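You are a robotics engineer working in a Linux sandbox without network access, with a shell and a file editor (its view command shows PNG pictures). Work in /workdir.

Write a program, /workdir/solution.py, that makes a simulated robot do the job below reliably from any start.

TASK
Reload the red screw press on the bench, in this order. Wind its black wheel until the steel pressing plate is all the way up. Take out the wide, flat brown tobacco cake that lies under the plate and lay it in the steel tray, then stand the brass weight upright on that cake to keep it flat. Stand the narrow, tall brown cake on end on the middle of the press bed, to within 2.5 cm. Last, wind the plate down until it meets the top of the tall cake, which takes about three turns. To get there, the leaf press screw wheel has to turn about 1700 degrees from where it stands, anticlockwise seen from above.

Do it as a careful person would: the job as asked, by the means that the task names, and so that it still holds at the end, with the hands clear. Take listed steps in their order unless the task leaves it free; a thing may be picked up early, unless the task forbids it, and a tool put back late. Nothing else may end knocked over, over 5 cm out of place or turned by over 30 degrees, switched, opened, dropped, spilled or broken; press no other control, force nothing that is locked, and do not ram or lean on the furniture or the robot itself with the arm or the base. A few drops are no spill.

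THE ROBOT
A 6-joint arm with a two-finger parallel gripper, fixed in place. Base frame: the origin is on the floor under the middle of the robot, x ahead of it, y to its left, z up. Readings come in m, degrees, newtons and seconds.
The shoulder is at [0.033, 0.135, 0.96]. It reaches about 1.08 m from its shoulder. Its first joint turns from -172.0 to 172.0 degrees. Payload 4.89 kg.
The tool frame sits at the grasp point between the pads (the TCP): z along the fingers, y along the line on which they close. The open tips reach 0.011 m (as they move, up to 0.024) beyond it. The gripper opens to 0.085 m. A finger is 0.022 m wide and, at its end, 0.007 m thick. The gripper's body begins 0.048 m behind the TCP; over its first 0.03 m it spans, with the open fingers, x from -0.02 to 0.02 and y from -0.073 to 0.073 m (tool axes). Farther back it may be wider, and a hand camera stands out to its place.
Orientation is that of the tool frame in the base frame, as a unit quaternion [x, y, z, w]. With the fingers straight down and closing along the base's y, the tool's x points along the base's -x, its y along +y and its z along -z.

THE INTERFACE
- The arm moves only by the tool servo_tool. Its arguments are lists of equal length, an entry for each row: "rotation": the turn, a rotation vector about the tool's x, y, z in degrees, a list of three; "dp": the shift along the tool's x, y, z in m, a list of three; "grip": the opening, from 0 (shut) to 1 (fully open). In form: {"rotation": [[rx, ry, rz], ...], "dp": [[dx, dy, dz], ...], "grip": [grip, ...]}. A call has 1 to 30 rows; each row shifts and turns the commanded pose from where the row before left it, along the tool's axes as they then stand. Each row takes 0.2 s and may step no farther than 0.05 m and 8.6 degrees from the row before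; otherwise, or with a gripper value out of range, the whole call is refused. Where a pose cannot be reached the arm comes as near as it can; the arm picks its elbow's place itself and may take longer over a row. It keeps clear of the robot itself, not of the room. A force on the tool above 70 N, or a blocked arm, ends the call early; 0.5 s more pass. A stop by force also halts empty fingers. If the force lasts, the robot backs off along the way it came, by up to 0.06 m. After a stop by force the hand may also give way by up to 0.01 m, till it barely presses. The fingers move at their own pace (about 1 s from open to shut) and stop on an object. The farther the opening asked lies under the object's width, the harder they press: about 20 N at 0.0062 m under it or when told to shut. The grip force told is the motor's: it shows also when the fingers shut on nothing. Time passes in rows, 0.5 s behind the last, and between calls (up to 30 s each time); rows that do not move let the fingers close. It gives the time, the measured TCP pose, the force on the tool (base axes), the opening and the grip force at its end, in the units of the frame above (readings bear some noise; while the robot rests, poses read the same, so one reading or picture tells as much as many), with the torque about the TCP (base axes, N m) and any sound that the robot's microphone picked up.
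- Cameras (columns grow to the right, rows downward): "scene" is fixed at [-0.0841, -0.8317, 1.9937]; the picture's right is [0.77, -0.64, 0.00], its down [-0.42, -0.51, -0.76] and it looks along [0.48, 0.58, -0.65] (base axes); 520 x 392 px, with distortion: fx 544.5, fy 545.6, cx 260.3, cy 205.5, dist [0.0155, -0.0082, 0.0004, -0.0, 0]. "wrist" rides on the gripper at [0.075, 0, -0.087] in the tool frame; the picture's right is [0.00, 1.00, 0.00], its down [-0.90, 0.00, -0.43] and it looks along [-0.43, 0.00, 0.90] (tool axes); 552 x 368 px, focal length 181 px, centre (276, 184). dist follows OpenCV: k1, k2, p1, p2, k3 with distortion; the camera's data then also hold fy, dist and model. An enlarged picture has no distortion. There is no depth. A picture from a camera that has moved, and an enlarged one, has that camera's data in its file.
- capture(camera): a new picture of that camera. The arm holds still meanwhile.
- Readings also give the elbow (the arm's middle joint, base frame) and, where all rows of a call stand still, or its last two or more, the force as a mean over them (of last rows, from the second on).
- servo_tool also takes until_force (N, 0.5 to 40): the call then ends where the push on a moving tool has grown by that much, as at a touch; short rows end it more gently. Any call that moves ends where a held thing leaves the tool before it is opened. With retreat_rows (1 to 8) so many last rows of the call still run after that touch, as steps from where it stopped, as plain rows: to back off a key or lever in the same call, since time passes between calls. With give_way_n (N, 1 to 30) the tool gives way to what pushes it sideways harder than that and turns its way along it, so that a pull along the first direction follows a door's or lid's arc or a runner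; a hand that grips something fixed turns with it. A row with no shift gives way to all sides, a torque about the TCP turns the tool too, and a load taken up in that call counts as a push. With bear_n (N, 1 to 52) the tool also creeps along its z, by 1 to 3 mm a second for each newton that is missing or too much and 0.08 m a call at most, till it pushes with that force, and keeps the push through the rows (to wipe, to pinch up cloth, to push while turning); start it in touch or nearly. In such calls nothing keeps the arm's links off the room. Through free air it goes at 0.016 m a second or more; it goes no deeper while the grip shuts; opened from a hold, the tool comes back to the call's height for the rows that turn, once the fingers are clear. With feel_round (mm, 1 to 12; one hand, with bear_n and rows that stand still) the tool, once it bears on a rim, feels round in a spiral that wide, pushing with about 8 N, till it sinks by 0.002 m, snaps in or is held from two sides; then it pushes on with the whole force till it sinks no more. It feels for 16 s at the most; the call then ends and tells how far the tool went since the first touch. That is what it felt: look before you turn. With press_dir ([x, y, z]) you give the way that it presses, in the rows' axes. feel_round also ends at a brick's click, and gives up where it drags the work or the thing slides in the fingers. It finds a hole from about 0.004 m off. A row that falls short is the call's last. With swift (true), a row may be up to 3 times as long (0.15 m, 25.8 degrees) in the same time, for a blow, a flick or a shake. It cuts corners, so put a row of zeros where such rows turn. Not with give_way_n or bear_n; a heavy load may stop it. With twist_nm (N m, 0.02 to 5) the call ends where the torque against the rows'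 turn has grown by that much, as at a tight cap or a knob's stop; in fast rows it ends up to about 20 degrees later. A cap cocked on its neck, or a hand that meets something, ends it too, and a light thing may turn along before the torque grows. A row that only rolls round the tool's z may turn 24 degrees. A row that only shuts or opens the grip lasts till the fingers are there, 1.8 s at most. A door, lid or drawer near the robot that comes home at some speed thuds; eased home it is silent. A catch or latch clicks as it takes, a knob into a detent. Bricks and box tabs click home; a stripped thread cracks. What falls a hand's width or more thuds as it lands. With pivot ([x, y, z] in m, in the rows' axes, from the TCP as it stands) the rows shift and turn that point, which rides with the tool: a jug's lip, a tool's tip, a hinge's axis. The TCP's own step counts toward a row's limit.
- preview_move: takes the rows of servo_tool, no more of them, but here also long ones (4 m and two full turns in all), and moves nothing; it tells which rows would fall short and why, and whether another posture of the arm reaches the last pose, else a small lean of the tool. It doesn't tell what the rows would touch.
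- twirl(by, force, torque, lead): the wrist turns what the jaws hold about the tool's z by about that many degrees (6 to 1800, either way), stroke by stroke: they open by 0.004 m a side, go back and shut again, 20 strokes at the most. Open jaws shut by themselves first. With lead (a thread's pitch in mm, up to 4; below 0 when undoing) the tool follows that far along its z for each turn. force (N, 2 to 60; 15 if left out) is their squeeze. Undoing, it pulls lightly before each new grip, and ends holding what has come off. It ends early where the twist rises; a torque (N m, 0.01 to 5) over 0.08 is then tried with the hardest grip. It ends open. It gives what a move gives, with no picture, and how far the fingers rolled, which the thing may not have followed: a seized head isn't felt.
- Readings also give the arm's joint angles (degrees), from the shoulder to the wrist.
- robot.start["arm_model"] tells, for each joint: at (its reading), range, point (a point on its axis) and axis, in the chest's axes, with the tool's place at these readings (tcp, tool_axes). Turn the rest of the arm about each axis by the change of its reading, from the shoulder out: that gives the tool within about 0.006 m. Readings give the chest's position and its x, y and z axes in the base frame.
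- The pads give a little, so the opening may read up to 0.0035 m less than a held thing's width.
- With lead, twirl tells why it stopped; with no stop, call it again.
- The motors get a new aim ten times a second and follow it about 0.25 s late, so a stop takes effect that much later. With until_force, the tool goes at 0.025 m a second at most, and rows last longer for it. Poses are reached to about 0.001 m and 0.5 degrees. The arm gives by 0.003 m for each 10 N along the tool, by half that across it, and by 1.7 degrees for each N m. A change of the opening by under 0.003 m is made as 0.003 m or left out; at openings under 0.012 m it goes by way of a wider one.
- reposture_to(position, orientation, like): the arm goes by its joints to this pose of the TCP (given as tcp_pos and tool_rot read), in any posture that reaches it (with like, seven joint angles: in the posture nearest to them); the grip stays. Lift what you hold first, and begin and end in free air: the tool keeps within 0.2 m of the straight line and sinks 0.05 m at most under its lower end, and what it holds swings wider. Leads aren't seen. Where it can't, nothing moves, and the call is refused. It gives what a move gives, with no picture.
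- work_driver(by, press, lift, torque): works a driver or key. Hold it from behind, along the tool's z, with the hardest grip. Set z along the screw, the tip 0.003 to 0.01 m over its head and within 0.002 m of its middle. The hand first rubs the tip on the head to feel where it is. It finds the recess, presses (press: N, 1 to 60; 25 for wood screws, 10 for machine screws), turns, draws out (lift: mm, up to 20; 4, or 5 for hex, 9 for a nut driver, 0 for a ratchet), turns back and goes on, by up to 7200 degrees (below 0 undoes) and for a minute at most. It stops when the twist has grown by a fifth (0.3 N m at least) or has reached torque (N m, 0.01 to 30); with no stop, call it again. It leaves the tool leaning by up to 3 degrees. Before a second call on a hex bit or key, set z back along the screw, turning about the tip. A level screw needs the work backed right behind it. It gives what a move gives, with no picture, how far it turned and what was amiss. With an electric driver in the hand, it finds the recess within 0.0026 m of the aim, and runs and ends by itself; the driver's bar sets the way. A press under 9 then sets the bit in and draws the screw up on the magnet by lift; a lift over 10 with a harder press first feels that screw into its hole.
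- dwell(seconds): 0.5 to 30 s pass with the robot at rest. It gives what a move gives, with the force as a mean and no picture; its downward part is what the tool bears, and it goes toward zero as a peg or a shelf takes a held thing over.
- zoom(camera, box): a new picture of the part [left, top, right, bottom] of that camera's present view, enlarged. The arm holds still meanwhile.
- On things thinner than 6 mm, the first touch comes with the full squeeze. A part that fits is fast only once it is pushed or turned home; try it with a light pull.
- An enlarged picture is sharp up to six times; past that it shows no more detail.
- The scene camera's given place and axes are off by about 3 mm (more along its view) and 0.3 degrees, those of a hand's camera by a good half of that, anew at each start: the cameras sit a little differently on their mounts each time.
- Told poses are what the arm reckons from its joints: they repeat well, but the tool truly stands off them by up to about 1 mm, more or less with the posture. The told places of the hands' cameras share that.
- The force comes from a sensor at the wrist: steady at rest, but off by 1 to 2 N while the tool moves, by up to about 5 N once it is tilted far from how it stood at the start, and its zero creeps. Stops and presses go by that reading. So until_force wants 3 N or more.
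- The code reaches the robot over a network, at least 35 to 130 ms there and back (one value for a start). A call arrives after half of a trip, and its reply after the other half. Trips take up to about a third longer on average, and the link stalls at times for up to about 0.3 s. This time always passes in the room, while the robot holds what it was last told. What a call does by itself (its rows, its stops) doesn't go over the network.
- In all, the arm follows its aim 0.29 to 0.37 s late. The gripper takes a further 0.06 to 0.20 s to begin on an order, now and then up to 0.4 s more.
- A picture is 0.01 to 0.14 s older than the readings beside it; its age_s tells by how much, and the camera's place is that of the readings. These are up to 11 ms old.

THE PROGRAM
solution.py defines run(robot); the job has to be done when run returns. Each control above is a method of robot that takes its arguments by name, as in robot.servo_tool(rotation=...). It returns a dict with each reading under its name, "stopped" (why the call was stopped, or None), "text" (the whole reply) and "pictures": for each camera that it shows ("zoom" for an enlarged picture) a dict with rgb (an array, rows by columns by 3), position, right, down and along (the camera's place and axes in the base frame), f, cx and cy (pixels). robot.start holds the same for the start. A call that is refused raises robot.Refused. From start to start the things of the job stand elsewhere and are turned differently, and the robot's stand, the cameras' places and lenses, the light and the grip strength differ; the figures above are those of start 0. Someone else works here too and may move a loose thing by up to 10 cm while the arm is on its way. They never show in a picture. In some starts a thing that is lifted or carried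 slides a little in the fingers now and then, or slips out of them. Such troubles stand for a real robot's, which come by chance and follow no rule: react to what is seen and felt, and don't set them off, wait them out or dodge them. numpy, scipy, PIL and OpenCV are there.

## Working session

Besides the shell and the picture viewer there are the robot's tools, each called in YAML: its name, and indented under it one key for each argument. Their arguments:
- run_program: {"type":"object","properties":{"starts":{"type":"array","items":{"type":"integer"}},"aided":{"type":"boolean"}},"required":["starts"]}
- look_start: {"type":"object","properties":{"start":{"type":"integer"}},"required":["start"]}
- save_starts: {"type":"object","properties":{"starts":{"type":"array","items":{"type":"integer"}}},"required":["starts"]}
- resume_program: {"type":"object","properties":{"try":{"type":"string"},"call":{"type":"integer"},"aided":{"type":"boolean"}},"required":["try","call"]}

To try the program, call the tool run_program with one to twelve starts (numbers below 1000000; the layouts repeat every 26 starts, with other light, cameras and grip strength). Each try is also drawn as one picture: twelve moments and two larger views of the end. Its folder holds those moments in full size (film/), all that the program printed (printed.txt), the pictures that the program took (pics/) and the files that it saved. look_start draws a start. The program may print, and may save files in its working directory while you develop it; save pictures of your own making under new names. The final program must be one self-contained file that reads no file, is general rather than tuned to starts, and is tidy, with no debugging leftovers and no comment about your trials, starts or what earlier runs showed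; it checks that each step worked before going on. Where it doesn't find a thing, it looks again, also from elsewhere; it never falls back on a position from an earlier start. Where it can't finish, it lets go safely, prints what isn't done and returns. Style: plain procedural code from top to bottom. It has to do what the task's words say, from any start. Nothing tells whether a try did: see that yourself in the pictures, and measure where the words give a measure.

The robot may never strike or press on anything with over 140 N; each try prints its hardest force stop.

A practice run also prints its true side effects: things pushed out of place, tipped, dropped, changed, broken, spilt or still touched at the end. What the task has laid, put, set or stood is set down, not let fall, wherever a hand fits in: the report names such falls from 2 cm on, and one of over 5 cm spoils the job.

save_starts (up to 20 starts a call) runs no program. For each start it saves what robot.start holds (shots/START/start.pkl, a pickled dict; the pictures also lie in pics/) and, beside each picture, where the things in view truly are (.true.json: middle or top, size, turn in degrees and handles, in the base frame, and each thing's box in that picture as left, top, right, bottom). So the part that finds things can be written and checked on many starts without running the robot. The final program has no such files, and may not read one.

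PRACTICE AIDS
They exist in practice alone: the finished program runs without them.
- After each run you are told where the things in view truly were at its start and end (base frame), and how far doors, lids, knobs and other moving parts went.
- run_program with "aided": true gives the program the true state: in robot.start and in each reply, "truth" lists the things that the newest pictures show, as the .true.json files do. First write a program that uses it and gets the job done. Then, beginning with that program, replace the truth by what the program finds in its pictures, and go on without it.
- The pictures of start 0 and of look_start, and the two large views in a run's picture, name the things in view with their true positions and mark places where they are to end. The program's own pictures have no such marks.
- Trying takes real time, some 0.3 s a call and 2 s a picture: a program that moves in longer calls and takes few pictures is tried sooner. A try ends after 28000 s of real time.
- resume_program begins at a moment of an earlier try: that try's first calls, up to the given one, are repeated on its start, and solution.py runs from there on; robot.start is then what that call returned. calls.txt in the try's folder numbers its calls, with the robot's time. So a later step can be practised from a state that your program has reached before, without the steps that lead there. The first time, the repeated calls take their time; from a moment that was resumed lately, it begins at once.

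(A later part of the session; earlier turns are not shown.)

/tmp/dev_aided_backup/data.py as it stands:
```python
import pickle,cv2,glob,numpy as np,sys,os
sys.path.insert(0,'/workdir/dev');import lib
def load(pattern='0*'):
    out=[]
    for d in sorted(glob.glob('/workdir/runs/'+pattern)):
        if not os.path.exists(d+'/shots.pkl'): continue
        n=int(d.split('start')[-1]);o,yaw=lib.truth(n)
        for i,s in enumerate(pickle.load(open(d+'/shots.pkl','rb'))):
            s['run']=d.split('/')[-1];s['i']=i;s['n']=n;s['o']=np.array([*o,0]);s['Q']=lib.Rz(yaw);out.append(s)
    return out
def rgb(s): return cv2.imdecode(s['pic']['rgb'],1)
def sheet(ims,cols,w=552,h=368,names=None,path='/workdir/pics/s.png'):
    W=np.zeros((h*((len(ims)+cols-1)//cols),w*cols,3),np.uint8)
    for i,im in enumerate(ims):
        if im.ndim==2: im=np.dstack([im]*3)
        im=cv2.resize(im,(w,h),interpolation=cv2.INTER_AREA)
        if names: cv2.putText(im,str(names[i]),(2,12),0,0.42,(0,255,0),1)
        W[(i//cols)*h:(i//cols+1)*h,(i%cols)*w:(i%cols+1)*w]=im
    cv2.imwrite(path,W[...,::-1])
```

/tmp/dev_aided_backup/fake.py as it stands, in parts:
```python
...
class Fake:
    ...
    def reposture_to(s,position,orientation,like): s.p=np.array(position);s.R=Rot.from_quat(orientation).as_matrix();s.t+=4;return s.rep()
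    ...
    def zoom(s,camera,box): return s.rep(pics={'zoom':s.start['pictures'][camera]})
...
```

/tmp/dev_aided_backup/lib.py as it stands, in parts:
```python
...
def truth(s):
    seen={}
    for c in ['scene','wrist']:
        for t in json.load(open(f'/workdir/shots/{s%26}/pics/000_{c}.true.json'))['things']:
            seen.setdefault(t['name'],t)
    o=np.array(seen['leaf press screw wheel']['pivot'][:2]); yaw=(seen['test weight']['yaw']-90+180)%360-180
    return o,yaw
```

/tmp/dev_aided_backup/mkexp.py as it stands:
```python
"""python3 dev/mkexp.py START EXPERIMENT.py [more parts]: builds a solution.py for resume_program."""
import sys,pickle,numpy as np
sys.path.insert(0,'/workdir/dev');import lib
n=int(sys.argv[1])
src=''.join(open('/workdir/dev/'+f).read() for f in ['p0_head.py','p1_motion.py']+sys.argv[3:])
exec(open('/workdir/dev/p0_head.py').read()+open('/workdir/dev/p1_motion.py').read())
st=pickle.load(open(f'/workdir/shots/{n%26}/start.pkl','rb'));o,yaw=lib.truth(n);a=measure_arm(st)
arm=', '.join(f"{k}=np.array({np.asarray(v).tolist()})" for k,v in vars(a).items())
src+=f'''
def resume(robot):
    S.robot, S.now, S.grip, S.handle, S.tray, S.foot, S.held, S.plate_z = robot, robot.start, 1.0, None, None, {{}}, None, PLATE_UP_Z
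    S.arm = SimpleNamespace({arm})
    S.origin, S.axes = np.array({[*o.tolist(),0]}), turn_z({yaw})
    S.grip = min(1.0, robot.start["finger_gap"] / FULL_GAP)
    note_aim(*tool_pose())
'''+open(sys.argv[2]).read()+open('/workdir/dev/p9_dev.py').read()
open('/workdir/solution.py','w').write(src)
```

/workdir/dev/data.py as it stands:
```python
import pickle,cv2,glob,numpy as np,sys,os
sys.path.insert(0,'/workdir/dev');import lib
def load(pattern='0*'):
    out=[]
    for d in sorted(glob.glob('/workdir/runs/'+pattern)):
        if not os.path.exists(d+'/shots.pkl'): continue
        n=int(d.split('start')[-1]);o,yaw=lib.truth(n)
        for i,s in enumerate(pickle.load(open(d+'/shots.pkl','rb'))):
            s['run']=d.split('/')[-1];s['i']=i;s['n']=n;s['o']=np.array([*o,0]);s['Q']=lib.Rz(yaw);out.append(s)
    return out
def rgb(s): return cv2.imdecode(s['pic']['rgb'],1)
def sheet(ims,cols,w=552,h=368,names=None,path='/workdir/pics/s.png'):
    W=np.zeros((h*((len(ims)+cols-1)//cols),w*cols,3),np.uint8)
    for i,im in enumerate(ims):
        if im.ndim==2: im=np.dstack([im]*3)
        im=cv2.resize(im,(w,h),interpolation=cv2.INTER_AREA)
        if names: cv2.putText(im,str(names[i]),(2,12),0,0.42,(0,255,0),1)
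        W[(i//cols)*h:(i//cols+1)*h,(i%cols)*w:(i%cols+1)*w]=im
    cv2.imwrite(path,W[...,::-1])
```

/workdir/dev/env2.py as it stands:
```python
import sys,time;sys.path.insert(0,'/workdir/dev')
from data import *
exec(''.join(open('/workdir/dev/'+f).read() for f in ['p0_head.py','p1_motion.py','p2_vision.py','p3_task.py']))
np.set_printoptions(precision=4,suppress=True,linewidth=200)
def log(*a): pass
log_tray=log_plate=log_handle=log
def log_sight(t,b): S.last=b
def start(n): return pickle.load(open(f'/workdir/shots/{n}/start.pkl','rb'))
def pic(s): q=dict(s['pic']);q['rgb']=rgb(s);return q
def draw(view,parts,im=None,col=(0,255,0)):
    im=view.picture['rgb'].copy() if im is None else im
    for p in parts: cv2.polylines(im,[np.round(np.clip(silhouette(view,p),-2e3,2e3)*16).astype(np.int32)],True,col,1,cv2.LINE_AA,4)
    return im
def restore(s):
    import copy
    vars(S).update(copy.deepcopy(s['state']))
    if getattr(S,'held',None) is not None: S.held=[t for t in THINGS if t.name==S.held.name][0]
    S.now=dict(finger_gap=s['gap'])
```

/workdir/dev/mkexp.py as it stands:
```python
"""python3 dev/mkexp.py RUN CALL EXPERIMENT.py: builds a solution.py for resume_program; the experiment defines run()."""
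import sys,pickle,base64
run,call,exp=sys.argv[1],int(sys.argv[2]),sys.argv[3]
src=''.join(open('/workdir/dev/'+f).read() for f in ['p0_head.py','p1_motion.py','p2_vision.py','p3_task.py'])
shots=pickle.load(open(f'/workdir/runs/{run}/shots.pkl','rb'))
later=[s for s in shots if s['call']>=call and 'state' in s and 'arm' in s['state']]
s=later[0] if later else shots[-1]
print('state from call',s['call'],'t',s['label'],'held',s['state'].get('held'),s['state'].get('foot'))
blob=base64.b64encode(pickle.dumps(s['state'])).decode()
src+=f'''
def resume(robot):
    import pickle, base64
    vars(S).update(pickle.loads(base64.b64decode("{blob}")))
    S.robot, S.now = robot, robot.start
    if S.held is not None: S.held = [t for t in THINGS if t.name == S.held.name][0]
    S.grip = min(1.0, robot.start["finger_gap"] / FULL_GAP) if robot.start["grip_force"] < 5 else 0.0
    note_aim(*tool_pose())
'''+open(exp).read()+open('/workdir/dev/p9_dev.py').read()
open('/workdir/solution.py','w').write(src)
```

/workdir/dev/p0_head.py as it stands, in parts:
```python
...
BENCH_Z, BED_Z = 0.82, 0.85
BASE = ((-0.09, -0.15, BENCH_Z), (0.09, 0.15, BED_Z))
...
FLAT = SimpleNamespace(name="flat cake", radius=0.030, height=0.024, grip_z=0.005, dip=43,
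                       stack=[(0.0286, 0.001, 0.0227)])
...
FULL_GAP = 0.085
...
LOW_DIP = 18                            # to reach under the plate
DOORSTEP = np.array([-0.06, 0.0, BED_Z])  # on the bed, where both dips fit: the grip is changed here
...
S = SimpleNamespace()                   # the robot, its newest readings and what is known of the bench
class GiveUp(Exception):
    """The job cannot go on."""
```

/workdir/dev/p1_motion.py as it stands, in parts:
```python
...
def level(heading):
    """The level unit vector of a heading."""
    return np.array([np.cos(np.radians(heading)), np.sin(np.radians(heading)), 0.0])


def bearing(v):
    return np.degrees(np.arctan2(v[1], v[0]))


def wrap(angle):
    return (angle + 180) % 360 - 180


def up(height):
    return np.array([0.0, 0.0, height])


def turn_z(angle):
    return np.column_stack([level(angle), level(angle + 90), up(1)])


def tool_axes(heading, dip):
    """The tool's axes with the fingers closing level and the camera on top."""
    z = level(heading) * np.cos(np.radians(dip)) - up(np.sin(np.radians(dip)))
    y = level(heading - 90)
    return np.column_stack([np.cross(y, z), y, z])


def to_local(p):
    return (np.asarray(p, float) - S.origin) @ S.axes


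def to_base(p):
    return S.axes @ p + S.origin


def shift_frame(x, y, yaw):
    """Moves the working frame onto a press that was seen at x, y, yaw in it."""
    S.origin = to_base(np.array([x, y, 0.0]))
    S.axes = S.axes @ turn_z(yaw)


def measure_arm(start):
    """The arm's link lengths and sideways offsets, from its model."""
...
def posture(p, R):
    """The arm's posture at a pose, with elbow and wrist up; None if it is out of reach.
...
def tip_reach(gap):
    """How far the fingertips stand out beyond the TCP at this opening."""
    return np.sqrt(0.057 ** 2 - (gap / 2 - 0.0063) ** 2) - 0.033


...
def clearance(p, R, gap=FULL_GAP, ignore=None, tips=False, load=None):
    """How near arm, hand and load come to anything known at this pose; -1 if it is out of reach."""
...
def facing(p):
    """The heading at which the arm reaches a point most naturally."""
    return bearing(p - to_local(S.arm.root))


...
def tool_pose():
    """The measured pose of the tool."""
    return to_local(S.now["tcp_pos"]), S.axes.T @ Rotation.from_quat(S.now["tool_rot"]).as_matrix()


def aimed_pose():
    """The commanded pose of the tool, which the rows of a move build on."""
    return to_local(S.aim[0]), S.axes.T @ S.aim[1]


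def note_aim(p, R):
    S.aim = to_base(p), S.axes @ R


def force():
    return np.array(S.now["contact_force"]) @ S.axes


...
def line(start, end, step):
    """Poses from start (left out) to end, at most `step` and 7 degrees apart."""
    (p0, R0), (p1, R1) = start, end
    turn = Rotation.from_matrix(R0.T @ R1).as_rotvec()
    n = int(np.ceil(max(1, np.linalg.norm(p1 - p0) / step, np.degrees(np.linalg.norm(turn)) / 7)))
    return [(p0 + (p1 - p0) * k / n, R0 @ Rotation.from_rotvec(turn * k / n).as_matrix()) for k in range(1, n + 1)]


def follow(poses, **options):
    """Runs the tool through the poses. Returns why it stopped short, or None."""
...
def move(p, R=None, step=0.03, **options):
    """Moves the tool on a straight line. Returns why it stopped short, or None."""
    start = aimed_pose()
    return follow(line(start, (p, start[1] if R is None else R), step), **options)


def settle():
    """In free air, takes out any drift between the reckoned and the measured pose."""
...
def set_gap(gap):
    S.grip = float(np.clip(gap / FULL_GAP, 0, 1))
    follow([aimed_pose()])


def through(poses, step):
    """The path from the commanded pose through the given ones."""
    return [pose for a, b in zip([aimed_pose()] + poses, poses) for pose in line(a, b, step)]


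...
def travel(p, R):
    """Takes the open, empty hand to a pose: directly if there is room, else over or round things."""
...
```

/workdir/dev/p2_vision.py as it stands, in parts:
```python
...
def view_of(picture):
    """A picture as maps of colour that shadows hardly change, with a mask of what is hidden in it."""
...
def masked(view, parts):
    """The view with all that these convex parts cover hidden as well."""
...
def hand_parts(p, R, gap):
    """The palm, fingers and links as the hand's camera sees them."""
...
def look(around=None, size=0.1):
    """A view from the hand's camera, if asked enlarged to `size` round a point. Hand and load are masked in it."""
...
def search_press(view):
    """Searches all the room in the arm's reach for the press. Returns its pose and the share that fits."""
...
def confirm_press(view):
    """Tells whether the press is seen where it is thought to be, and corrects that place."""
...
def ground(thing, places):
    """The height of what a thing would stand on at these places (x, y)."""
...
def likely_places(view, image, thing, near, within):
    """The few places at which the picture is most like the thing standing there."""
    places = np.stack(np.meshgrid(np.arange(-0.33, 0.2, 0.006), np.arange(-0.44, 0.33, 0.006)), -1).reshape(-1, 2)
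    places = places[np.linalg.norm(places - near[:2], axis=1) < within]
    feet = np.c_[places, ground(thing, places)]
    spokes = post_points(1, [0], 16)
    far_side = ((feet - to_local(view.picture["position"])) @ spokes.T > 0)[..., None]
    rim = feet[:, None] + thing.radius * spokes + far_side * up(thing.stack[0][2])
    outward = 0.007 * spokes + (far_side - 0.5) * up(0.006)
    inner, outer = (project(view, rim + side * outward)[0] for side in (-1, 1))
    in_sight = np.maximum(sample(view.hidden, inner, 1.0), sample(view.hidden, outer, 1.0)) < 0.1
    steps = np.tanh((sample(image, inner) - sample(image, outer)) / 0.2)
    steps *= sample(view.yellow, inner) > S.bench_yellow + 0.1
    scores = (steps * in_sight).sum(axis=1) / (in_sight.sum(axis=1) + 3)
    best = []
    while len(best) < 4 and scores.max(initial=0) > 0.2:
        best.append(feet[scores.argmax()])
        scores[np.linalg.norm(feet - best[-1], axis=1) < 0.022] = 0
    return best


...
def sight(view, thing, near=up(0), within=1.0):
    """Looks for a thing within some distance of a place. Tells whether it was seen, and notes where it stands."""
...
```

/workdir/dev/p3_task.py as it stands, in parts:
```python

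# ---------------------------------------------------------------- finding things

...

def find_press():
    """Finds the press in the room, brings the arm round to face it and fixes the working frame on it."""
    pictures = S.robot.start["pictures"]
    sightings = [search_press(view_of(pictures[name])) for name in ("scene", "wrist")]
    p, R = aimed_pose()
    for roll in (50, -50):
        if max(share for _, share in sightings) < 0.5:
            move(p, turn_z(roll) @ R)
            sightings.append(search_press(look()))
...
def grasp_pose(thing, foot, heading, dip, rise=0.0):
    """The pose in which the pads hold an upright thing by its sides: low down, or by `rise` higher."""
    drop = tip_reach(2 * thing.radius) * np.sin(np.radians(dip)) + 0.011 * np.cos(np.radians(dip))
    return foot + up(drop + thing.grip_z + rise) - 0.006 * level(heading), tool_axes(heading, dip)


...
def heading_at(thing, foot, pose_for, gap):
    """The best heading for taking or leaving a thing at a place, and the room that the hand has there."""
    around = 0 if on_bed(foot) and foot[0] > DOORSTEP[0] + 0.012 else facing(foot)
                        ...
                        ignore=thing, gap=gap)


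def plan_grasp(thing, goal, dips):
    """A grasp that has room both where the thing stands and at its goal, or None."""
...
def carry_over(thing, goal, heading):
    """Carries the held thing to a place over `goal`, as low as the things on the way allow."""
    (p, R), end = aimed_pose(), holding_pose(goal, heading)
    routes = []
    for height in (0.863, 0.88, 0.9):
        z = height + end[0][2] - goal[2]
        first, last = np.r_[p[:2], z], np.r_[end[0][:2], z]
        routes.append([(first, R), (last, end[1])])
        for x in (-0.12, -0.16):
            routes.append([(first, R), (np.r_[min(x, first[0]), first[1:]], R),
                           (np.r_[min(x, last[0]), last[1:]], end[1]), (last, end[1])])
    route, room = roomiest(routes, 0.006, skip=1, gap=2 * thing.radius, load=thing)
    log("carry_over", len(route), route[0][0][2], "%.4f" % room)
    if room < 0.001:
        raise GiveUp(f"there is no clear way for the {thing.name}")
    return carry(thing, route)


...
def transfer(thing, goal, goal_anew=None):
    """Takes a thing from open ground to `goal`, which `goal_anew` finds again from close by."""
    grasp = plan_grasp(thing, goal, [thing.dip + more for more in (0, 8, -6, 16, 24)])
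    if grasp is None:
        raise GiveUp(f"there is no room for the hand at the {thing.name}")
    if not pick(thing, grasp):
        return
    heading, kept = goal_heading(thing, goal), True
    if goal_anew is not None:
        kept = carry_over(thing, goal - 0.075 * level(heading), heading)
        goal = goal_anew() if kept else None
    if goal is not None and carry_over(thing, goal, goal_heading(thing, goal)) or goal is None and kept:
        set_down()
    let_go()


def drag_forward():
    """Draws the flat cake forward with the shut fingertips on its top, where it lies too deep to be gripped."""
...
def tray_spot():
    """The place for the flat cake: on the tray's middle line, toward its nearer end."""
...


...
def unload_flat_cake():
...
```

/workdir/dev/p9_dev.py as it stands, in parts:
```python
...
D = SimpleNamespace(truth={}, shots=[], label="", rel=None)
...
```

```bash
cd /workdir; python3 - <<'E'
exec(open('/workdir/dev/env2.py').read())
for n in list(range(0,26,2))+[5,31,34]:
    s=start(n);print(n,s['tcp_pos'],s['tool_rot'],s.get('joint angles'),measure_arm(s).root)
E
python3 - <<'E'
import sys;sys.path.insert(0,'/workdir/dev')
from data import *
A=load('017_start48')
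print([(s['i'],s['label'],s['cam'],s['call']) for s in A])
B=[s for s in A if s['cam']=='zoom'][-6:]
sheet([rgb(s) for s in B],3,names=[s['call'] for s in B])
E
```

```text
0 [0.337, 0.1928, 1.3399] [0.0, 1.0, 0.0, 0.0] [11.4, -16.2, 0.0, 73.2, 56.9, 90.0, 11.5] [0.06   0.     0.9601]
2 [0.3227, -0.2156, 1.3439] [0.0, 1.0, 0.0, 0.0] [-62.6, -15.6, 0.0, 72.0, 56.4, 90.0, -62.6] [0.0602 0.     0.96  ]
4 [0.4748, 0.0052, 1.264] [0.001, 1.0, 0.0, 0.001] [-18.2, -10.6, 0.0, 81.5, 70.9, 90.0, -18.1] [0.0599 0.     0.9602]
6 [0.4443, 0.1334, 1.2647] [-0.001, 1.0, 0.0, 0.001] [-0.1, -11.7, 0.0, 82.2, 70.7, 90.0, -0.2] [ 0.0599 -0.0001  0.9601]
8 [0.4949, 0.0178, 1.2299] [0.001, 1.0, -0.001, 0.0] [-15.5, -9.0, 0.0, 85.4, 76.4, 90.1, -15.5] [0.06   0.     0.9599]
10 [0.282, -0.2662, 1.352] [0.0, 1.0, 0.001, -0.001] [-72.9, -14.0, 0.0, 69.5, 55.4, 90.0, -72.9] [0.06   0.0001 0.9599]
12 [0.4808, 0.042, 1.264] [0.0, 1.0, -0.001, 0.001] [-12.8, -9.5, 0.0, 80.7, 71.3, 90.0, -12.8] [0.0601 0.0001 0.9598]
14 [0.3729, 0.2343, 1.3275] [-0.001, 1.0, 0.0, 0.0] [16.7, -10.2, 0.0, 71.0, 60.8, 90.0, 16.6] [ 0.06   -0.0001  0.9599]
16 [0.4617, 0.1627, 1.2637] [0.001, 1.0, 0.0, 0.0] [4.1, -8.0, 0.0, 79.4, 71.4, 90.0, 4.1] [0.0596 0.     0.9601]
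18 [0.4276, -0.2157, 1.2646] [-0.001, 1.0, -0.001, 0.0] [-48.7, -9.0, 0.0, 80.2, 71.2, 90.0, -48.8] [ 0.06   -0.0001  0.96  ]
20 [0.4726, 0.0329, 1.2639] [0.0, 1.0, -0.001, 0.0] [-14.3, -10.6, 0.0, 81.5, 70.9, 90.1, -14.3] [0.06   0.0001 0.9601]
22 [0.2002, -0.4299, 1.2639] [0.0, 1.0, 0.0, 0.0] [-89.2, -5.4, 0.0, 77.1, 71.7, 90.0, -89.2] [0.0601 0.     0.9601]
24 [0.3879, 0.0067, 1.314] [0.001, 1.0, 0.0, 0.0] [-22.9, -19.3, 0.0, 79.5, 60.2, 90.0, -22.9] [0.0599 0.0001 0.9601]
5 [0.2559, 0.3989, 1.2641] [0.0, 1.0, 0.0, 0.001] [46.3, -6.5, 0.0, 78.1, 71.7, 90.0, 46.3] [0.06   0.0001 0.9601]
31 [-0.0798, 0.3792, 1.3108] [0.003, 1.0, -0.001, -0.001] [90.8, -9.4, 0.0, 73.2, 63.6, 89.9, 91.2] [0.0599 0.0001 0.96  ]
34 [0.422, -0.2169, 1.2642] [0.0, 1.0, 0.0, 0.0] [-49.5, -9.6, 0.0, 80.7, 71.1, 90.0, -49.5] [0.06 0.   0.96]
[(0, '0.0', 'scene', 0), (1, '0.0', 'wrist', 0), (2, '0.0', 'zoom', 3), (3, '0.0', 'zoom', 4), (4, '0.0', 'zoom', 6), (5, '0.0', 'zoom', 8), (6, '0.0', 'zoom', 10), (7, '0.0', 'zoom', 33), (8, '0.0', 'zoom', 35), (9, '0.0', 'zoom', 37), (10, '0.0', 'zoom', 39), (11, '0.0', 'zoom', 41), (12, '0.0', 'zoom', 43), (13, '0.0', 'zoom', 45)]
```

View /workdir/pics/s.png

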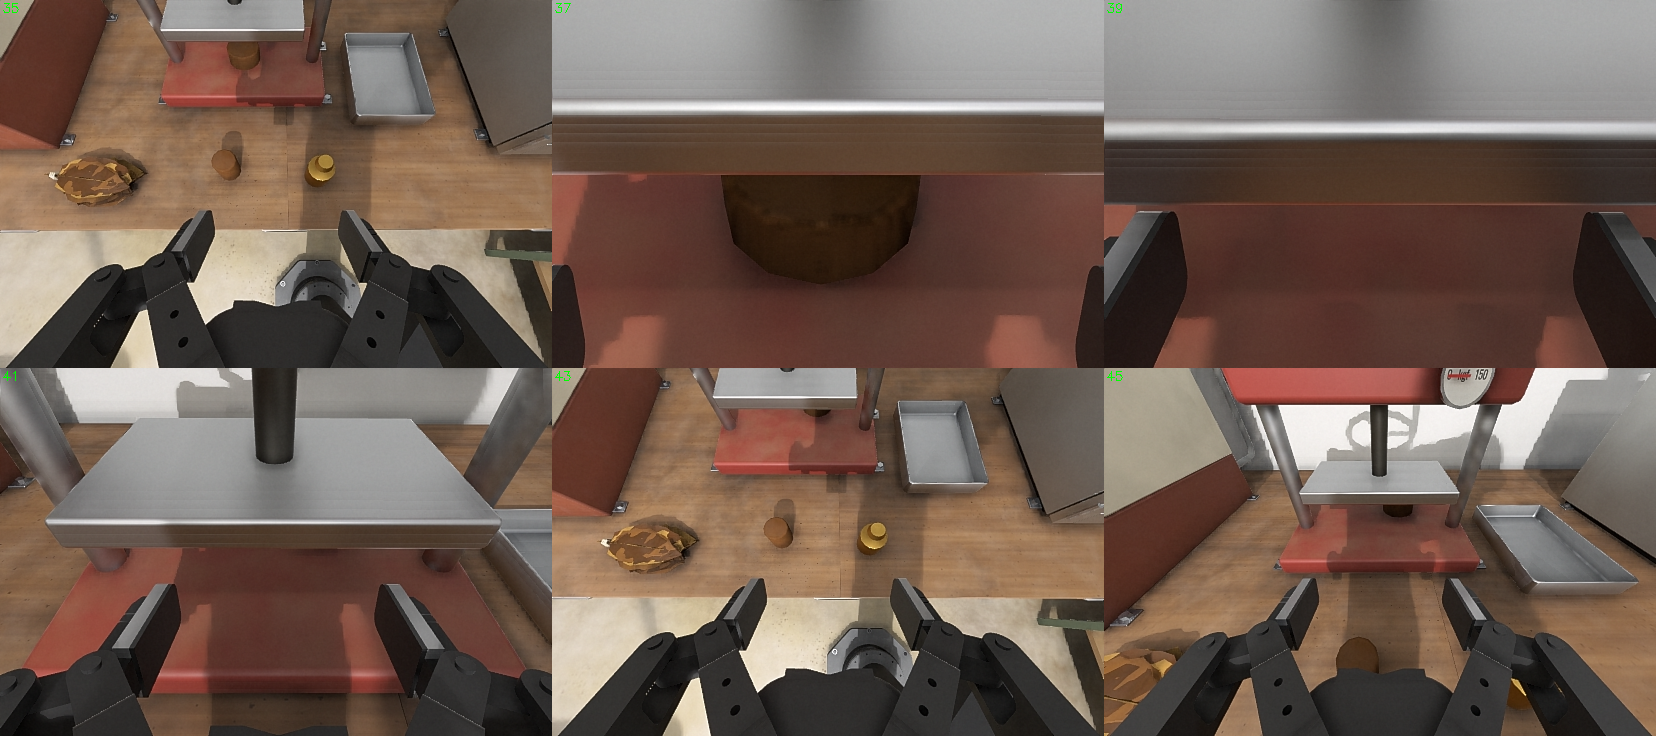

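```bash
cd /workdir; cat > dev/ed.py <<'E'
def sub(f,a,b):
    f='/workdir/dev/'+f;s=open(f).read(); assert s.count(a)==1,(f,a,s.count(a)); open(f,'w').write(s.replace(a,b))
def block(f,first,nxt,new):
    f='/workdir/dev/'+f;s=open(f).read();a=s.index(first);b=s.index(nxt,a+1);open(f,'w').write(s[:a]+new+s[b:])
E
python3 - <<'E'
import sys;sys.path.insert(0,'/workdir/dev');from ed import *
sub('p2_vision.py','''    feet = np.c_[places, ground(thing, places)]
''','''    feet = np.c_[places, ground(thing, places)]
    beside_base = (feet[:, 0] < BASE[0][0] - 0.01) | (np.abs(feet[:, 1]) > BASE[1][1] + 0.01)
    feet = feet[beside_base | (feet[:, 2] >= BED_Z)]
''')
block('p3_task.py','def find_press():','# ------','''def face_press():
    """Swings the arm round to the press, then turns its wrist over so that the hand's camera is on top."""
    root, heading, (p, R) = to_local(S.arm.root), facing(up(1)), aimed_pose()
    bearings = bearing(p - root) + np.linspace(0, 1, 6) * wrap(heading - bearing(p - root))
    stopped = follow(through([(root + 0.38 * level(b) + up(0.34), tool_axes(b + 160, 90)) for b in bearings], 0.04))
    for height in () if stopped else (0.33, 0.28, 0.38):
        p, R = root + 0.46 * level(heading) + up(height), tool_axes(heading, 20)
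        try:
            S.now = S.robot.reposture_to(position=to_base(p).tolist(), like=posture(p, R)[0].tolist(),
                                         orientation=Rotation.from_matrix(S.axes @ R).as_quat().tolist())
        except S.robot.Refused:
            log("reposture refused")
            continue
        note_aim(*tool_pose())
        if not S.now["stopped"]:
            note_aim(p, R)
            return settle()
    raise GiveUp("the arm could not be brought round to the press")


def find_press():
    """Finds the press in the room, brings the arm round to face it and fixes the working frame on it."""
    pictures = S.robot.start["pictures"]
    sightings = [search_press(view_of(pictures[name])) for name in ("scene", "wrist")]
    p, R = aimed_pose()
    for roll in (50, -50):
        if max(share for _, share in sightings) < 0.5:
            move(p, turn_z(roll) @ R)
            sightings.append(search_press(look()))
            move(p, R)
    log("sightings", sightings)
    pose, share = max(sightings, key=lambda sighting: sighting[1])
    if share < 0.2:
        raise GiveUp("the press is not to be seen")
    shift_frame(*pose)
    face_press()
    for dip, aside in ((20, 0), (30, 15), (30, -15)):
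        move(aimed_pose()[0], tool_axes(facing(up(1)) + aside, dip))
        pose, share = search_press(look())
        log("lookout", pose, share)
        if share > 0.4:
            shift_frame(*pose)
            if confirm_press(look(up(0.98), 0.22)):
                return
    raise GiveUp("the press is not where it seemed to be")


''')
sub('p3_task.py','for height in (0.863, 0.88, 0.9):','for height in (0.8685, 0.885, 0.9):')
sub('p3_task.py','goal - 0.075 * level(heading)','goal - 0.115 * level(heading)')
E
cat > /tmp/t11.py <<'E'
exec(open('/workdir/dev/env2.py').read())
A=load('017_start48')
for s in A[-3:]:
    restore(s);v=masked(view_of(pic(s)),hand_parts(*aimed_pose(),.085));print(sight(v,FLAT),S.last)
print(plan_grasp(FLAT,DOORSTEP,[LOW_DIP]))
for x in np.arange(0,.07,.005):
    S.foot[FLAT.name]=np.array([x,-.035,.85]);print(x,[round(heading_at(FLAT,S.foot[FLAT.name],lambda h:grasp_pose(FLAT,S.foot[FLAT.name],h,d),FULL_GAP)[1],4) for d in (18,16,14,12)])
E
python3 /tmp/t11.py
```

```text
False (0.0, None)
False (0.0, None)
True (np.float64(1.203125), array([ 0.0538, -0.037 ,  0.85  ]), np.float64(1.0), np.float64(0.40625), np.float32(-0.13093525), np.float32(0.3819272))
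None
0.0 [np.float64(0.0095), np.float64(0.0098), np.float64(0.0081), np.float64(0.0064)]
0.005 [np.float64(0.0072), np.float64(0.0073), np.float64(0.0063), np.float64(0.0052)]
0.01 [np.float64(0.0032), np.float64(0.0023), np.float64(0.0013), np.float64(0.0002)]
0.015 [np.float64(-0.0018), np.float64(-0.0027), np.float64(-0.0037), np.float64(-0.0048)]
0.02 [np.float64(-0.0029), np.float64(-0.0068), np.float64(-0.0087), np.float64(-0.0098)]
0.025 [np.float64(-0.0029), np.float64(-0.0068), np.float64(-0.0106), np.float64(-0.0145)]
0.03 [np.float64(-0.0067), np.float64(-0.0068), np.float64(-0.0106), np.float64(-0.0145)]
0.035 [np.float64(-0.0112), np.float64(-0.0077), np.float64(-0.0106), np.float64(-0.0145)]
0.04 [np.float64(-0.0154), np.float64(-0.0116), np.float64(-0.0106), np.float64(-0.0145)]
0.045 [np.float64(-0.0193), np.float64(-0.0152), np.float64(-0.0109), np.float64(-0.0145)]
0.05 [np.float64(-0.0226), np.float64(-0.0182), np.float64(-0.0136), np.float64(-0.0145)]
0.055 [np.float64(-0.0213), np.float64(-0.0173), np.float64(-0.013), np.float64(-0.0145)]
0.06 [np.float64(-0.0213), np.float64(-0.0173), np.float64(-0.0166), np.float64(-0.0145)]
0.065 [np.float64(-0.0213), np.float64(-0.0213), np.float64(-0.0168), np.float64(-0.0145)]
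0.07 [np.float64(-0.0248), np.float64(-0.0203), np.float64(-0.0161), np.float64(-0.0145)]
```

```bash
cd /workdir; cat > dev/x5.py <<'E'
def run(robot):
    resume(robot)
    try: unload_flat_cake()
    except GiveUp as e: print("Stopped", e)
E
python3 dev/mkexp.py 017_start48 41 dev/x5.py
```

```text
state from call 41 t 0.0 held None {'tall cake': array([-0.22037309,  0.01821713,  0.82      ]), 'weight': array([-0.22881542, -0.13159579,  0.82      ]), 'flat cake': array([-1.93419838e-03, -9.68065262e-05,  8.50000000e-01])}
```

resume_program:
  try: "017_start48"
  call: 41
  aided: true

```text
start 48: the program ran to its end; ended at 261 s after 104 calls; force stops 0; side effects: none; picture: runs/018_start48/film.png
truly, at the start (base frame, m): leaf press screw wheel middle [0.686, -0.288, 1.119], turned to 1700.0 degrees (shut 0.0, open 2240.0); pressed tobacco cake middle [0.679, -0.283, 0.862], turned 45.0 degrees; parts tray top [0.467, -0.453, 0.824], turned 135.0 degrees; test weight middle [0.424, -0.212, 0.851], turned 45.0 degrees; pressed tobacco cake middle [0.537, -0.113, 0.842], turned 45.0 degrees; leaf press bed top [0.679, -0.283, 0.85], turned -135.0 degrees
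truly, at the end (base frame, m): leaf press screw wheel middle [0.672, -0.29, 1.119], turned to 0.0 degrees (shut 0.0, open 2240.0); pressed tobacco cake middle [0.453, -0.441, 0.836], turned 41.0 degrees; parts tray top [0.467, -0.453, 0.824], turned 135.0 degrees; test weight middle [0.424, -0.212, 0.851], turned 45.0 degrees; pressed tobacco cake middle [0.537, -0.113, 0.842], turned 45.0 degrees; leaf press bed top [0.679, -0.283, 0.85], turned -135.0 degrees; parts tray middle [0.467, -0.453, 0.835], turned 135.0 degrees; leaf press platen middle [0.679, -0.283, 0.94], slid to 0.0 (shut 0.0, open 0.056); gloves drawer middle [0.527, -0.244, 0.701], slid to 0.0 (shut 0.0, open 0.348); leaf conditioner door middle [0.119, -0.573, 0.993], turned to 0.0 degrees (shut 0.0, open 110.0)
truly, parts that move: leaf press screw wheel turns from 0 (shut) to 2240 (open) degrees: 1700 at the start, -0 to 1700 on the way, 0 at the end; leaf press platen slides from 0 (shut) to 56 (open) mm: 42.5 at the start, 0 to 42.5 on the way, 0 at the end; gloves drawer slides from 0 (shut) to 348 (open) mm: 0 at the start, 0 to 0 on the way, 0 at the end; leaf press needle turns from 0 (shut) to 180 (open) degrees: -0 at the start, -0 to -0 on the way, -0 at the end; leaf conditioner door turns from 0 (shut) to 110 (open) degrees: 0 at the start, 0 to 0 on the way, 0 at the end; tags drawer slides from 0 (shut) to 348 (open) mm: 0 at the start, 0 to 0 on the way, 0 at the end
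```

```bash
cd /workdir; cat runs/018_start48/log.txt | grep -v "tray \[" | cut -c1-250
```

```text
[92.2]   miss flat cake [ 0.052 -0.035  0.85 ]
[96.5]   miss flat cake [ 0.052 -0.035  0.85 ]
[96.5]   seen tall cake [-0.221  0.019  0.82 ] [ 1.    1.   -0.09  0.25] err [ 1.  -1.9  0. ]
[96.5]   seen weight [-0.229 -0.131  0.82 ] [ 1.    1.   -0.49  0.49] err [ 1.7 -1.8  0. ]
[101.2]   seen flat cake [ 0.054 -0.037  0.85 ] [ 1.    0.41 -0.18  0.43] err [ 1.9 -2.3  0. ]
[101.2]   seen tall cake [-0.22   0.019  0.82 ] [ 1.    0.39 -0.08  0.22] err [ 1.5 -1.6  0. ]
[101.2]   miss weight [-0.231 -0.129  0.82 ]
[105.7]   seen flat cake [ 0.05  -0.036  0.85 ] [ 1.    0.45 -0.18  0.43] err [-1.8 -1.6  0. ]
[118.6] drag in [ 0.0058 -0.0366  0.8906] False [-1.1199 -2.833  -2.8   ] [ 0.0499 -0.0364  0.85  ]
[120.3] drag press [ 0.007  -0.036   0.8889] [-2.3234 -2.4843  2.6   ]
      truth flat cake [ 0.0517 -0.0348  0.862 ] -> [ 0.0361 -0.0334  0.862 ] tilt 0 yaw 51.0 tcp [-0.0567 -0.0295  0.8865]
[125.5] drag end [-0.0567 -0.0295  0.8865] [ 0.008  -1.9799 -3.2   ]
[131.1]   seen flat cake [ 0.036 -0.035  0.85 ] [ 1.    0.53 -0.19  0.42] err [-0.6 -1.4  0. ]
[132.4]   seen flat cake [ 0.035 -0.035  0.85 ] [ 1.    0.53 -0.19  0.42] err [-1.2 -1.3  0. ]
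[146.1] drag in [-0.0086 -0.0344  0.891 ] False [-1.1227 -2.1259 -2.5   ] [ 0.0349 -0.0348  0.85  ]
[147.9] drag press [-0.0074 -0.035   0.889 ] [-1.4056 -2.1271  2.5   ]
      truth flat cake [ 0.0361 -0.0334  0.862 ] -> [ 0.0319 -0.032   0.862 ] tilt 0 yaw 51.0 tcp [-0.0563 -0.0296  0.8864]
[152.0] drag end [-0.0563 -0.0296  0.8864] [ 0.0103 -2.5456 -2.7   ]
[157.6]   seen flat cake [ 0.03  -0.033  0.85 ] [ 1.    0.55 -0.18  0.4 ] err [-1.8 -1.3  0. ]
[160.9]   seen flat cake [ 0.029 -0.033  0.85 ] [ 1.    0.58 -0.19  0.42] err [-2.5 -1.2  0. ]
[173.2] drag in [-0.0149 -0.0337  0.8917] False [-0.9813 -2.1253 -3.1   ] [ 0.0294 -0.0333  0.85  ]
[175.0] drag press [-0.0135 -0.0338  0.8891] [-1.33   -3.3288  0.8   ]
      truth flat cake [ 0.0319 -0.032   0.862 ] -> [ 0.017  -0.0314  0.862 ] tilt 0 yaw 37.0 tcp [-0.0564 -0.0306  0.8872]
[178.7] drag end [-0.0564 -0.0306  0.8872] [ 0.0796 -2.1917 -2.6   ]
[184.3]   seen flat cake [ 0.015 -0.033  0.85 ] [ 1.    0.64 -0.18  0.37] err [-1.6 -1.2  0. ]
[187.5]   seen flat cake [ 0.015 -0.033  0.85 ] [ 1.    0.64 -0.18  0.39] err [-1.7 -1.5  0. ]
[200.0] drag in [-0.0279 -0.0326  0.8921] False [-0.9115 -1.9129 -3.    ] [ 0.0153 -0.0329  0.85  ]
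[201.8] drag press [-0.0273 -0.0329  0.8891] [-0.2742 -2.1225  0.3   ]
      truth flat cake [ 0.017  -0.0314  0.862 ] -> [-0.012 -0.028  0.862] tilt 0 yaw 37.0 tcp [-0.0564 -0.0299  0.8893]
[204.5] drag end [-0.0564 -0.0299  0.8893] [ 0.2938 -2.6858  0.6   ]
[210.3]   seen flat cake [-0.013 -0.029  0.85 ] [ 1.    0.94 -0.15  0.32] err [-1.3 -1.5  0. ]
[210.3] plan flat cake [-0.0133 -0.0295  0.85  ] heading 0 dip 18 rise 0.000 room 0.0115
[212.2]   seen flat cake [-0.013 -0.03   0.85 ] [ 1.    0.61 -0.16  0.34] err [-1.4 -1.7  0. ]
[213.7]   seen flat cake [-0.013 -0.03   0.85 ] [ 1.    0.56 -0.21  0.41] err [-1.4 -1.9  0. ]
[219.0] gap 0.0583 21.8 [-0.3464 -1.7692 -2.4   ]
      inhand flat cake [-6.3996 -0.8285  9.4657] tilt 0 at [-0.0588  0.0015  0.867 ] gap 0.0583 t 220.9
[222.9] lower -0.0003 True [ 0.3584 -1.2006 -2.    ] 0.0583
[229.9]   seen flat cake [-0.059 -0.001  0.85 ] [ 1.    1.   -0.12  0.25] err [-0.1 -2.6  0. ]
[229.9] plan flat cake [-0.0588 -0.0011  0.85  ] heading -2 dip 43 rise 0.000 room 0.0067
[233.1]   seen flat cake [-0.059 -0.     0.85 ] [ 1.    0.77 -0.13  0.24] err [ 0.1 -2.   0. ]
[234.7]   seen flat cake [-0.059 -0.001  0.85 ] [ 1.    0.72 -0.16  0.27] err [ 0. -2.  0.]
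[240.0] gap 0.0589 21.4 [-0.4168 -1.8402 -2.4   ]
[240.0] carry_over 2 0.8943932425274203 0.0139
      inhand flat cake [-5.8926 -0.1184 14.3253] tilt 0 at [-0.1589 -0.24    0.88  ] gap 0.0589 t 244.9
[244.9] carry_over 2 0.8943932425274203 0.0130
[251.1] lower 0.0100 False [-0.6292 -1.7703 -2.1   ] 0.0589
[253.7] lower 0.0004 True [-0.2067 -1.3444 -1.1   ] 0.0589
[260.4]   seen flat cake [-0.049 -0.272  0.824] [ 1.    1.   -0.1   0.22] err [-0.8 -1.7  0. ]
```

```bash
cd /workdir; python3 - <<'E'
import sys;sys.path.insert(0,'/workdir/dev');from ed import *
block('p3_task.py','def drag_forward():','def tray_spot():','''def drag_forward():
    """Draws the flat cake forward with the shut fingertips on its top, where it lies too deep to be gripped."""
    def pose(x, y, dip, over):
        R = tool_axes(0, dip)
        return np.array([x, y, BED_Z + FLAT.height + over]) - R @ [-0.011, 0, tip_reach(0)], R

    foot = S.foot[FLAT.name]
    x, y = min(foot[0], 0.043), np.clip(foot[1], -0.072, 0.072)
    travel(*pose(-0.11, y, 12, 0.012))
    set_gap(0)
    move(*pose(-0.06, y, 8.5, 0.0035), step=0.01, until_force=8)
    settle()
    st = move(*pose(x, y, 8.5, 0.0035), step=0.004, until_force=8)
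    log("drag in", tool_pose()[0], bool(st), force(), foot)
    x += aimed_pose()[0][0] - pose(x, y, 8.5, 0)[0][0]
    follow(line(aimed_pose(), pose(x, y, 11.5, -0.002), 0.001))
    log("drag press", tool_pose()[0], force())
    shift = DOORSTEP + [0.006, 0, 0] - foot
    x, y = x + shift[0], y + shift[1]
    move(*pose(x, y, 11.5, -0.002), step=0.004)
    log("drag end", tool_pose()[0], force())
    follow(through([pose(x, y, 11.5, 0.006), pose(-0.13, y, 14, 0.015)], 0.01))
    S.foot[FLAT.name] = foot + shift
    set_gap(FULL_GAP)


''')
E
python3 dev/mkexp.py 017_start48 41 dev/x5.py
```

```text
state from call 41 t 0.0 held None {'tall cake': array([-0.22037309,  0.01821713,  0.82      ]), 'weight': array([-0.22881542, -0.13159579,  0.82      ]), 'flat cake': array([-1.93419838e-03, -9.68065262e-05,  8.50000000e-01])}
```

resume_program:
  try: "017_start48"
  call: 41
  aided: true

```text
start 48: the program ran to its end; ended at 179 s after 51 calls; force stops 0; side effects: none; picture: runs/019_start48/film.png
truly, at the start (base frame, m): leaf press screw wheel middle [0.686, -0.288, 1.119], turned to 1700.0 degrees (shut 0.0, open 2240.0); pressed tobacco cake middle [0.679, -0.283, 0.862], turned 45.0 degrees; parts tray top [0.467, -0.453, 0.824], turned 135.0 degrees; test weight middle [0.424, -0.212, 0.851], turned 45.0 degrees; pressed tobacco cake middle [0.537, -0.113, 0.842], turned 45.0 degrees; leaf press bed top [0.679, -0.283, 0.85], turned -135.0 degrees
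truly, at the end (base frame, m): leaf press screw wheel middle [0.672, -0.29, 1.119], turned to 0.0 degrees (shut 0.0, open 2240.0); pressed tobacco cake middle [0.451, -0.441, 0.836], turned 55.0 degrees; parts tray top [0.467, -0.453, 0.824], turned 135.0 degrees; test weight middle [0.424, -0.212, 0.851], turned 45.0 degrees; pressed tobacco cake middle [0.532, -0.098, 0.842], turned 40.0 degrees; leaf press bed top [0.679, -0.283, 0.85], turned -135.0 degrees; parts tray middle [0.467, -0.453, 0.835], turned 135.0 degrees; leaf press platen middle [0.679, -0.283, 0.94], slid to 0.0 (shut 0.0, open 0.056); gloves drawer middle [0.527, -0.244, 0.701], slid to 0.0 (shut 0.0, open 0.348); leaf conditioner door middle [0.119, -0.573, 0.993], turned to 0.0 degrees (shut 0.0, open 110.0)
truly, parts that move: leaf press screw wheel turns from 0 (shut) to 2240 (open) degrees: 1700 at the start, 0 to 1700 on the way, 0 at the end; leaf press platen slides from 0 (shut) to 56 (open) mm: 0 at the start, 0 to 0 on the way, 0 at the end; gloves drawer slides from 0 (shut) to 348 (open) mm: 0 at the start, 0 to 0 on the way, 0 at the end; leaf press needle turns from 0 (shut) to 180 (open) degrees: -0 at the start, -0 to -0 on the way, -0 at the end; leaf conditioner door turns from 0 (shut) to 110 (open) degrees: 0 at the start, 0 to 0 on the way, 0 at the end; tags drawer slides from 0 (shut) to 348 (open) mm: 0 at the start, 0 to 0 on the way, 0 at the end
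```

```bash
cd /workdir; cat runs/019_start48/log.txt | grep -v "tray \[" | cut -c1-250
```

```text
[92.2]   miss flat cake [ 0.052 -0.035  0.85 ]
[96.5]   miss flat cake [ 0.052 -0.035  0.85 ]
[96.5]   seen tall cake [-0.22   0.019  0.82 ] [ 1.    1.   -0.08  0.25] err [ 1.2 -1.9  0. ]
[96.5]   seen weight [-0.229 -0.131  0.82 ] [ 1.    1.   -0.48  0.49] err [ 1.9 -1.7  0. ]
[101.5]   seen flat cake [ 0.054 -0.037  0.85 ] [ 1.    0.41 -0.19  0.42] err [ 1.9 -2.1  0. ]
[101.5]   seen tall cake [-0.22   0.019  0.82 ] [ 1.    0.39 -0.08  0.22] err [ 1.4 -1.4  0. ]
[101.5]   miss weight [-0.231 -0.129  0.82 ]
[115.1] drag in [ 0.0127 -0.0368  0.8913] True [-1.4749 -2.4809 -4.5   ] [ 0.0536 -0.0369  0.85  ]
[116.9] drag press [ 0.0134 -0.0367  0.8887] [-3.0288 -2.9115 -2.6   ]
      truth flat cake [ 0.0517 -0.0348  0.862 ] -> [-0.0099 -0.0145  0.862 ] tilt 0 yaw 51.0 tcp [-0.0926  0.0005  0.8893]
      truth tall cake [-0.2215  0.0207  0.842 ] -> [-0.2357  0.0277  0.842 ] tilt 0 yaw 40.0 tcp [-0.0926  0.0005  0.8893]
[123.5] drag end [-0.0926  0.0005  0.8893] [ 0.292  -2.2616 -2.1   ]
[127.8]   seen flat cake [-0.011 -0.016  0.85 ] [ 1.    1.   -0.16  0.34] err [-1.  -1.5  0. ]
[127.8] plan flat cake [-0.0109 -0.016   0.85  ] heading 0 dip 18 rise 0.000 room 0.0115
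[131.3]   seen flat cake [-0.011 -0.016  0.85 ] [ 1.    0.59 -0.17  0.36] err [-1.3 -1.5  0. ]
[132.8]   seen flat cake [-0.011 -0.016  0.85 ] [ 1.    0.53 -0.21  0.4 ] err [-1.2 -1.9  0. ]
[138.2] gap 0.0589 21.1 [-0.6979 -2.2656 -2.5   ]
      inhand flat cake [-6.2199 -0.7034 10.6826] tilt 0 at [-0.0595  0.0022  0.867 ] gap 0.0589 t 140.1
[142.0] lower -0.0007 True [ 0.0057 -1.4142 -2.2   ] 0.0589
[148.9]   seen flat cake [-0.059  0.     0.85 ] [ 1.    1.   -0.13  0.27] err [-0.5 -1.3  0. ]
[148.9] plan flat cake [-0.0592  0.0003  0.85  ] heading -2 dip 43 rise 0.000 room 0.0067
[150.9]   seen flat cake [-0.059  0.     0.85 ] [ 1.    0.77 -0.13  0.25] err [-0.6 -1.4  0. ]
[152.5]   seen flat cake [-0.059  0.     0.85 ] [ 1.    0.75 -0.18  0.3 ] err [-0.5 -1.3  0. ]
[157.8] gap 0.0589 21.9 [-0.2771 -1.4154 -1.8   ]
[157.8] carry_over 2 0.8943932425274203 0.0142
      inhand flat cake [-5.268  -0.1524 14.1306] tilt 0 at [-0.1596 -0.2393  0.881 ] gap 0.0589 t 162.7
[162.7] carry_over 2 0.8943932425274203 0.0129
[169.1] lower 0.0100 False [-0.2765 -1.5568 -1.7   ] 0.0589
[172.0] lower -0.0004 True [-0.6286 -1.9118 -0.7   ] 0.0589
[178.7]   seen flat cake [-0.049 -0.273  0.824] [ 1.    1.   -0.1   0.23] err [-0.3 -1.2  0. ]
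```

```bash
cd /workdir; cat > /tmp/t12.py <<'E'
exec(open('/workdir/dev/env2.py').read())
A=load('017_start48');restore(A[-1]);S.foot.pop('flat cake')
def pose(x, y, dip, over):
    R = tool_axes(0, dip)
    return np.array([x, y, BED_Z + FLAT.height + over]) - R @ [-0.011, 0, tip_reach(0)], R
dips=[8,9,10,11,12,14,16,18,20,24,28,32]
print('    ',dips)
for over in (0.0035,0):
  for x in (0.05,0.045,0.04,0.035,0.03,0.02,0.01,0,-0.01,-0.02,-0.03,-0.04,-0.06,-0.08,-0.11):
    print('%6.3f'%x,' '.join('%5.1f'%(1000*clearance(*pose(x,0.0,d,over),gap=0)) for d in dips))
E
python3 /tmp/t12.py; grep -n "drag in" -B3 runs/019_start48/log.txt | head; cat runs/019_start48/calls.txt | sed -n 40,62p
```

```text
     [8, 9, 10, 11, 12, 14, 16, 18, 20, 24, 28, 32]
 0.050  -6.2  -7.7  -9.0 -10.3 -11.4 -13.3 -14.9 -16.8 -18.8 -20.7 -18.4 -30.8
 0.045  -1.6  -3.0  -4.2  -5.4  -6.5  -8.3  -9.9 -11.8 -13.8 -16.3 -15.4 -25.8
 0.040   1.0   1.7   0.4  -0.9  -2.2  -4.7  -6.8  -6.8  -8.8 -11.6 -11.7 -20.8
 0.035   1.0   1.7   0.4  -0.9  -2.2  -4.7  -6.8  -6.2  -5.2  -6.9  -7.7 -15.8
 0.030   1.0   1.7   0.4  -0.9  -2.2  -4.7  -6.8  -6.2  -5.2  -5.1  -7.0 -13.0
 0.020   3.0   1.7   0.4  -0.9  -2.2  -4.7  -6.8  -4.4  -5.2  -5.1  -7.0  -6.0
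 0.010   6.8   5.6   4.6   3.7   2.9   1.2  -0.5  -2.4  -2.5  -5.1  -7.0  -6.0
 0.000   6.8   6.0   5.2   4.3   3.5   1.9   0.4  -1.1  -2.5  -5.1  -7.0  -6.0
-0.010   6.8   6.0   5.2   4.3   3.5   1.9   0.4  -1.1  -2.5  -5.1  -6.4  -6.0
-0.020   9.8  10.1   9.1   8.0   7.0   5.0   3.1   1.4  -0.2  -3.6  -6.4  -5.6
-0.030   8.6  11.6  14.7  17.1  16.2  14.3  12.4  10.6   8.7   4.9   1.2  -2.0
-0.040   6.9   9.7  12.1  11.9  11.7  13.2  16.4  16.6  16.0  14.5  11.2   8.0
-0.060  -6.9  -6.4  -3.7  -1.1   1.5   6.7  11.1  14.4  18.4  20.0  18.0  16.2
-0.080  -9.0  -9.2  -6.9  -4.6  -2.3   2.4   6.3   8.3  11.6  19.2  27.2  27.6
-0.110 -14.0 -12.0 -10.0  -8.0  -6.0  -2.0   2.1   6.1  10.2  18.3  26.4  34.5
 0.050  -4.6  -6.2  -7.8  -9.3 -10.7 -13.1 -14.9 -16.8 -18.8 -22.2 -21.3 -30.8
 0.045  -2.5  -1.7  -3.2  -4.6  -5.9  -8.1  -9.9 -11.8 -13.8 -17.4 -17.8 -25.8
 0.040  -2.5  -0.5   1.5   0.3  -1.0  -3.1  -4.9  -6.8  -8.8 -12.6 -13.8 -20.8
 0.035  -2.5  -0.5   1.5   2.6   1.3  -1.2  -3.7  -6.1  -5.6  -7.7  -9.6 -15.8
 0.030  -2.5  -0.5   1.5   2.6   1.3  -1.2  -3.7  -6.1  -5.6  -3.6  -5.1 -10.9
 0.020   3.4   3.9   3.9   2.6   1.3  -1.2  -3.7  -6.1  -5.6  -3.6  -4.1  -6.4
 0.010   7.7   7.4   6.0   4.6   3.2   1.2  -0.5  -2.4  -4.3  -1.6  -4.1  -6.4
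 0.000   9.3   9.5   8.7   7.8   7.0   5.4   3.9   2.4   1.0  -1.6  -4.1  -6.4
-0.010   7.7   9.5   8.7   7.8   7.0   5.4   3.9   2.4   1.0  -1.6  -4.1  -6.4
-0.020   6.4   9.5  11.4  10.3   9.3   7.1   4.9   2.8   1.0  -1.6  -4.1  -6.2
-0.030   5.1   8.2  11.3  14.3  17.2  15.5  13.6  11.7   9.9   6.4   2.8  -0.9
-0.040   3.5   6.3   9.1  11.9  11.6  11.8  14.1  17.8  19.1  15.4  11.8   8.2
-0.060  -6.9  -7.2  -7.2  -4.6  -2.0   3.2   8.5  11.8  15.4  22.8  20.9  19.2
-0.080  -9.9  -9.6  -9.7  -8.1  -5.8  -1.1   3.5   6.2   8.6  15.8  23.8  31.0
-0.110 -14.6 -14.3 -13.5 -11.5  -9.5  -5.5  -1.4   2.6   6.7  14.8  22.9  31.0
7-[101.5]   seen flat cake [ 0.054 -0.037  0.85 ] [ 1.    0.41 -0.19  0.42] err [ 1.9 -2.1  0. ]
8-[101.5]   seen tall cake [-0.22   0.019  0.82 ] [ 1.    0.39 -0.08  0.22] err [ 1.4 -1.4  0. ]
9-[101.5]   miss weight [-0.231 -0.129  0.82 ]
10:[115.1] drag in [ 0.0127 -0.0368  0.8913] True [-1.4749 -2.4809 -4.5   ] [ 0.0536 -0.0369  0.85  ]
40 92.1 s servo_tool
41 92.2 s zoom
42 92.3 s zoom
43 94.6 s servo_tool
44 95.5 s servo_tool
45 96.5 s servo_tool
46 96.5 s zoom
47 99.6 s servo_tool
48 100.6 s servo_tool
49 101.5 s servo_tool
50 101.7 s zoom
51 104.2 s servo_tool
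52 106.5 s servo_tool
53 109.2 s servo_tool
54 115.1 s servo_tool
55 116.9 s servo_tool
56 123.5 s servo_tool
57 125.6 s servo_tool
58 127.8 s servo_tool
59 127.9 s zoom
60 129.4 s servo_tool
61 130.4 s servo_tool
62 131.3 s servo_tool
```

```bash
cd /workdir; cat > dev/x6.py <<'E'
def run(robot):
    resume(robot)
    def pose(x, y, over):
        R = tool_axes(0, np.interp(x, [-0.07, -0.02], [26, 10.5 - 450 * max(over, 0)]))
        return np.array([x, y, BED_Z + FLAT.height + over]) - R @ [-0.011, 0, tip_reach(0)], R
    foot = np.array([0.052, -0.036, 0.85]); S.foot[FLAT.name] = foot
    x, y = 0.037, foot[1]
    travel(*pose(-0.08, y, 0.004))
    set_gap(0)
    follow([pose(a, y, 0.004) for a in np.linspace(-0.08, -0.01, 8)])
    settle(); un = force()
    st = move(*pose(x, y, 0.004), step=0.004, until_force=8)
    log("in", tool_pose()[0], aimed_pose()[0], st, force() - un)
    for over in (0.002, 0.001, 0, -0.001, -0.002, -0.003):
        move(*pose(x, y, over)); log("press", over, tool_pose()[0], force() - un, S.now["ft_torque"])
    for k in range(1, 12):
        move(*pose(x - 0.008 * k, y, -0.003), step=0.004); log("drag", x - 0.008 * k, tool_pose()[0], force() - un, to_local(D.truth["flat cake"]["centre"]), D.truth["flat cake"]["tilt"])
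        if k in (1, 5): S.robot.zoom(camera="scene", box=[150, 100, 400, 290])
E
python3 dev/mkexp.py 017_start48 41 dev/x6.py
```

```text
state from call 41 t 0.0 held None {'tall cake': array([-0.22037309,  0.01821713,  0.82      ]), 'weight': array([-0.22881542, -0.13159579,  0.82      ]), 'flat cake': array([-1.93419838e-03, -9.68065262e-05,  8.50000000e-01])}
```

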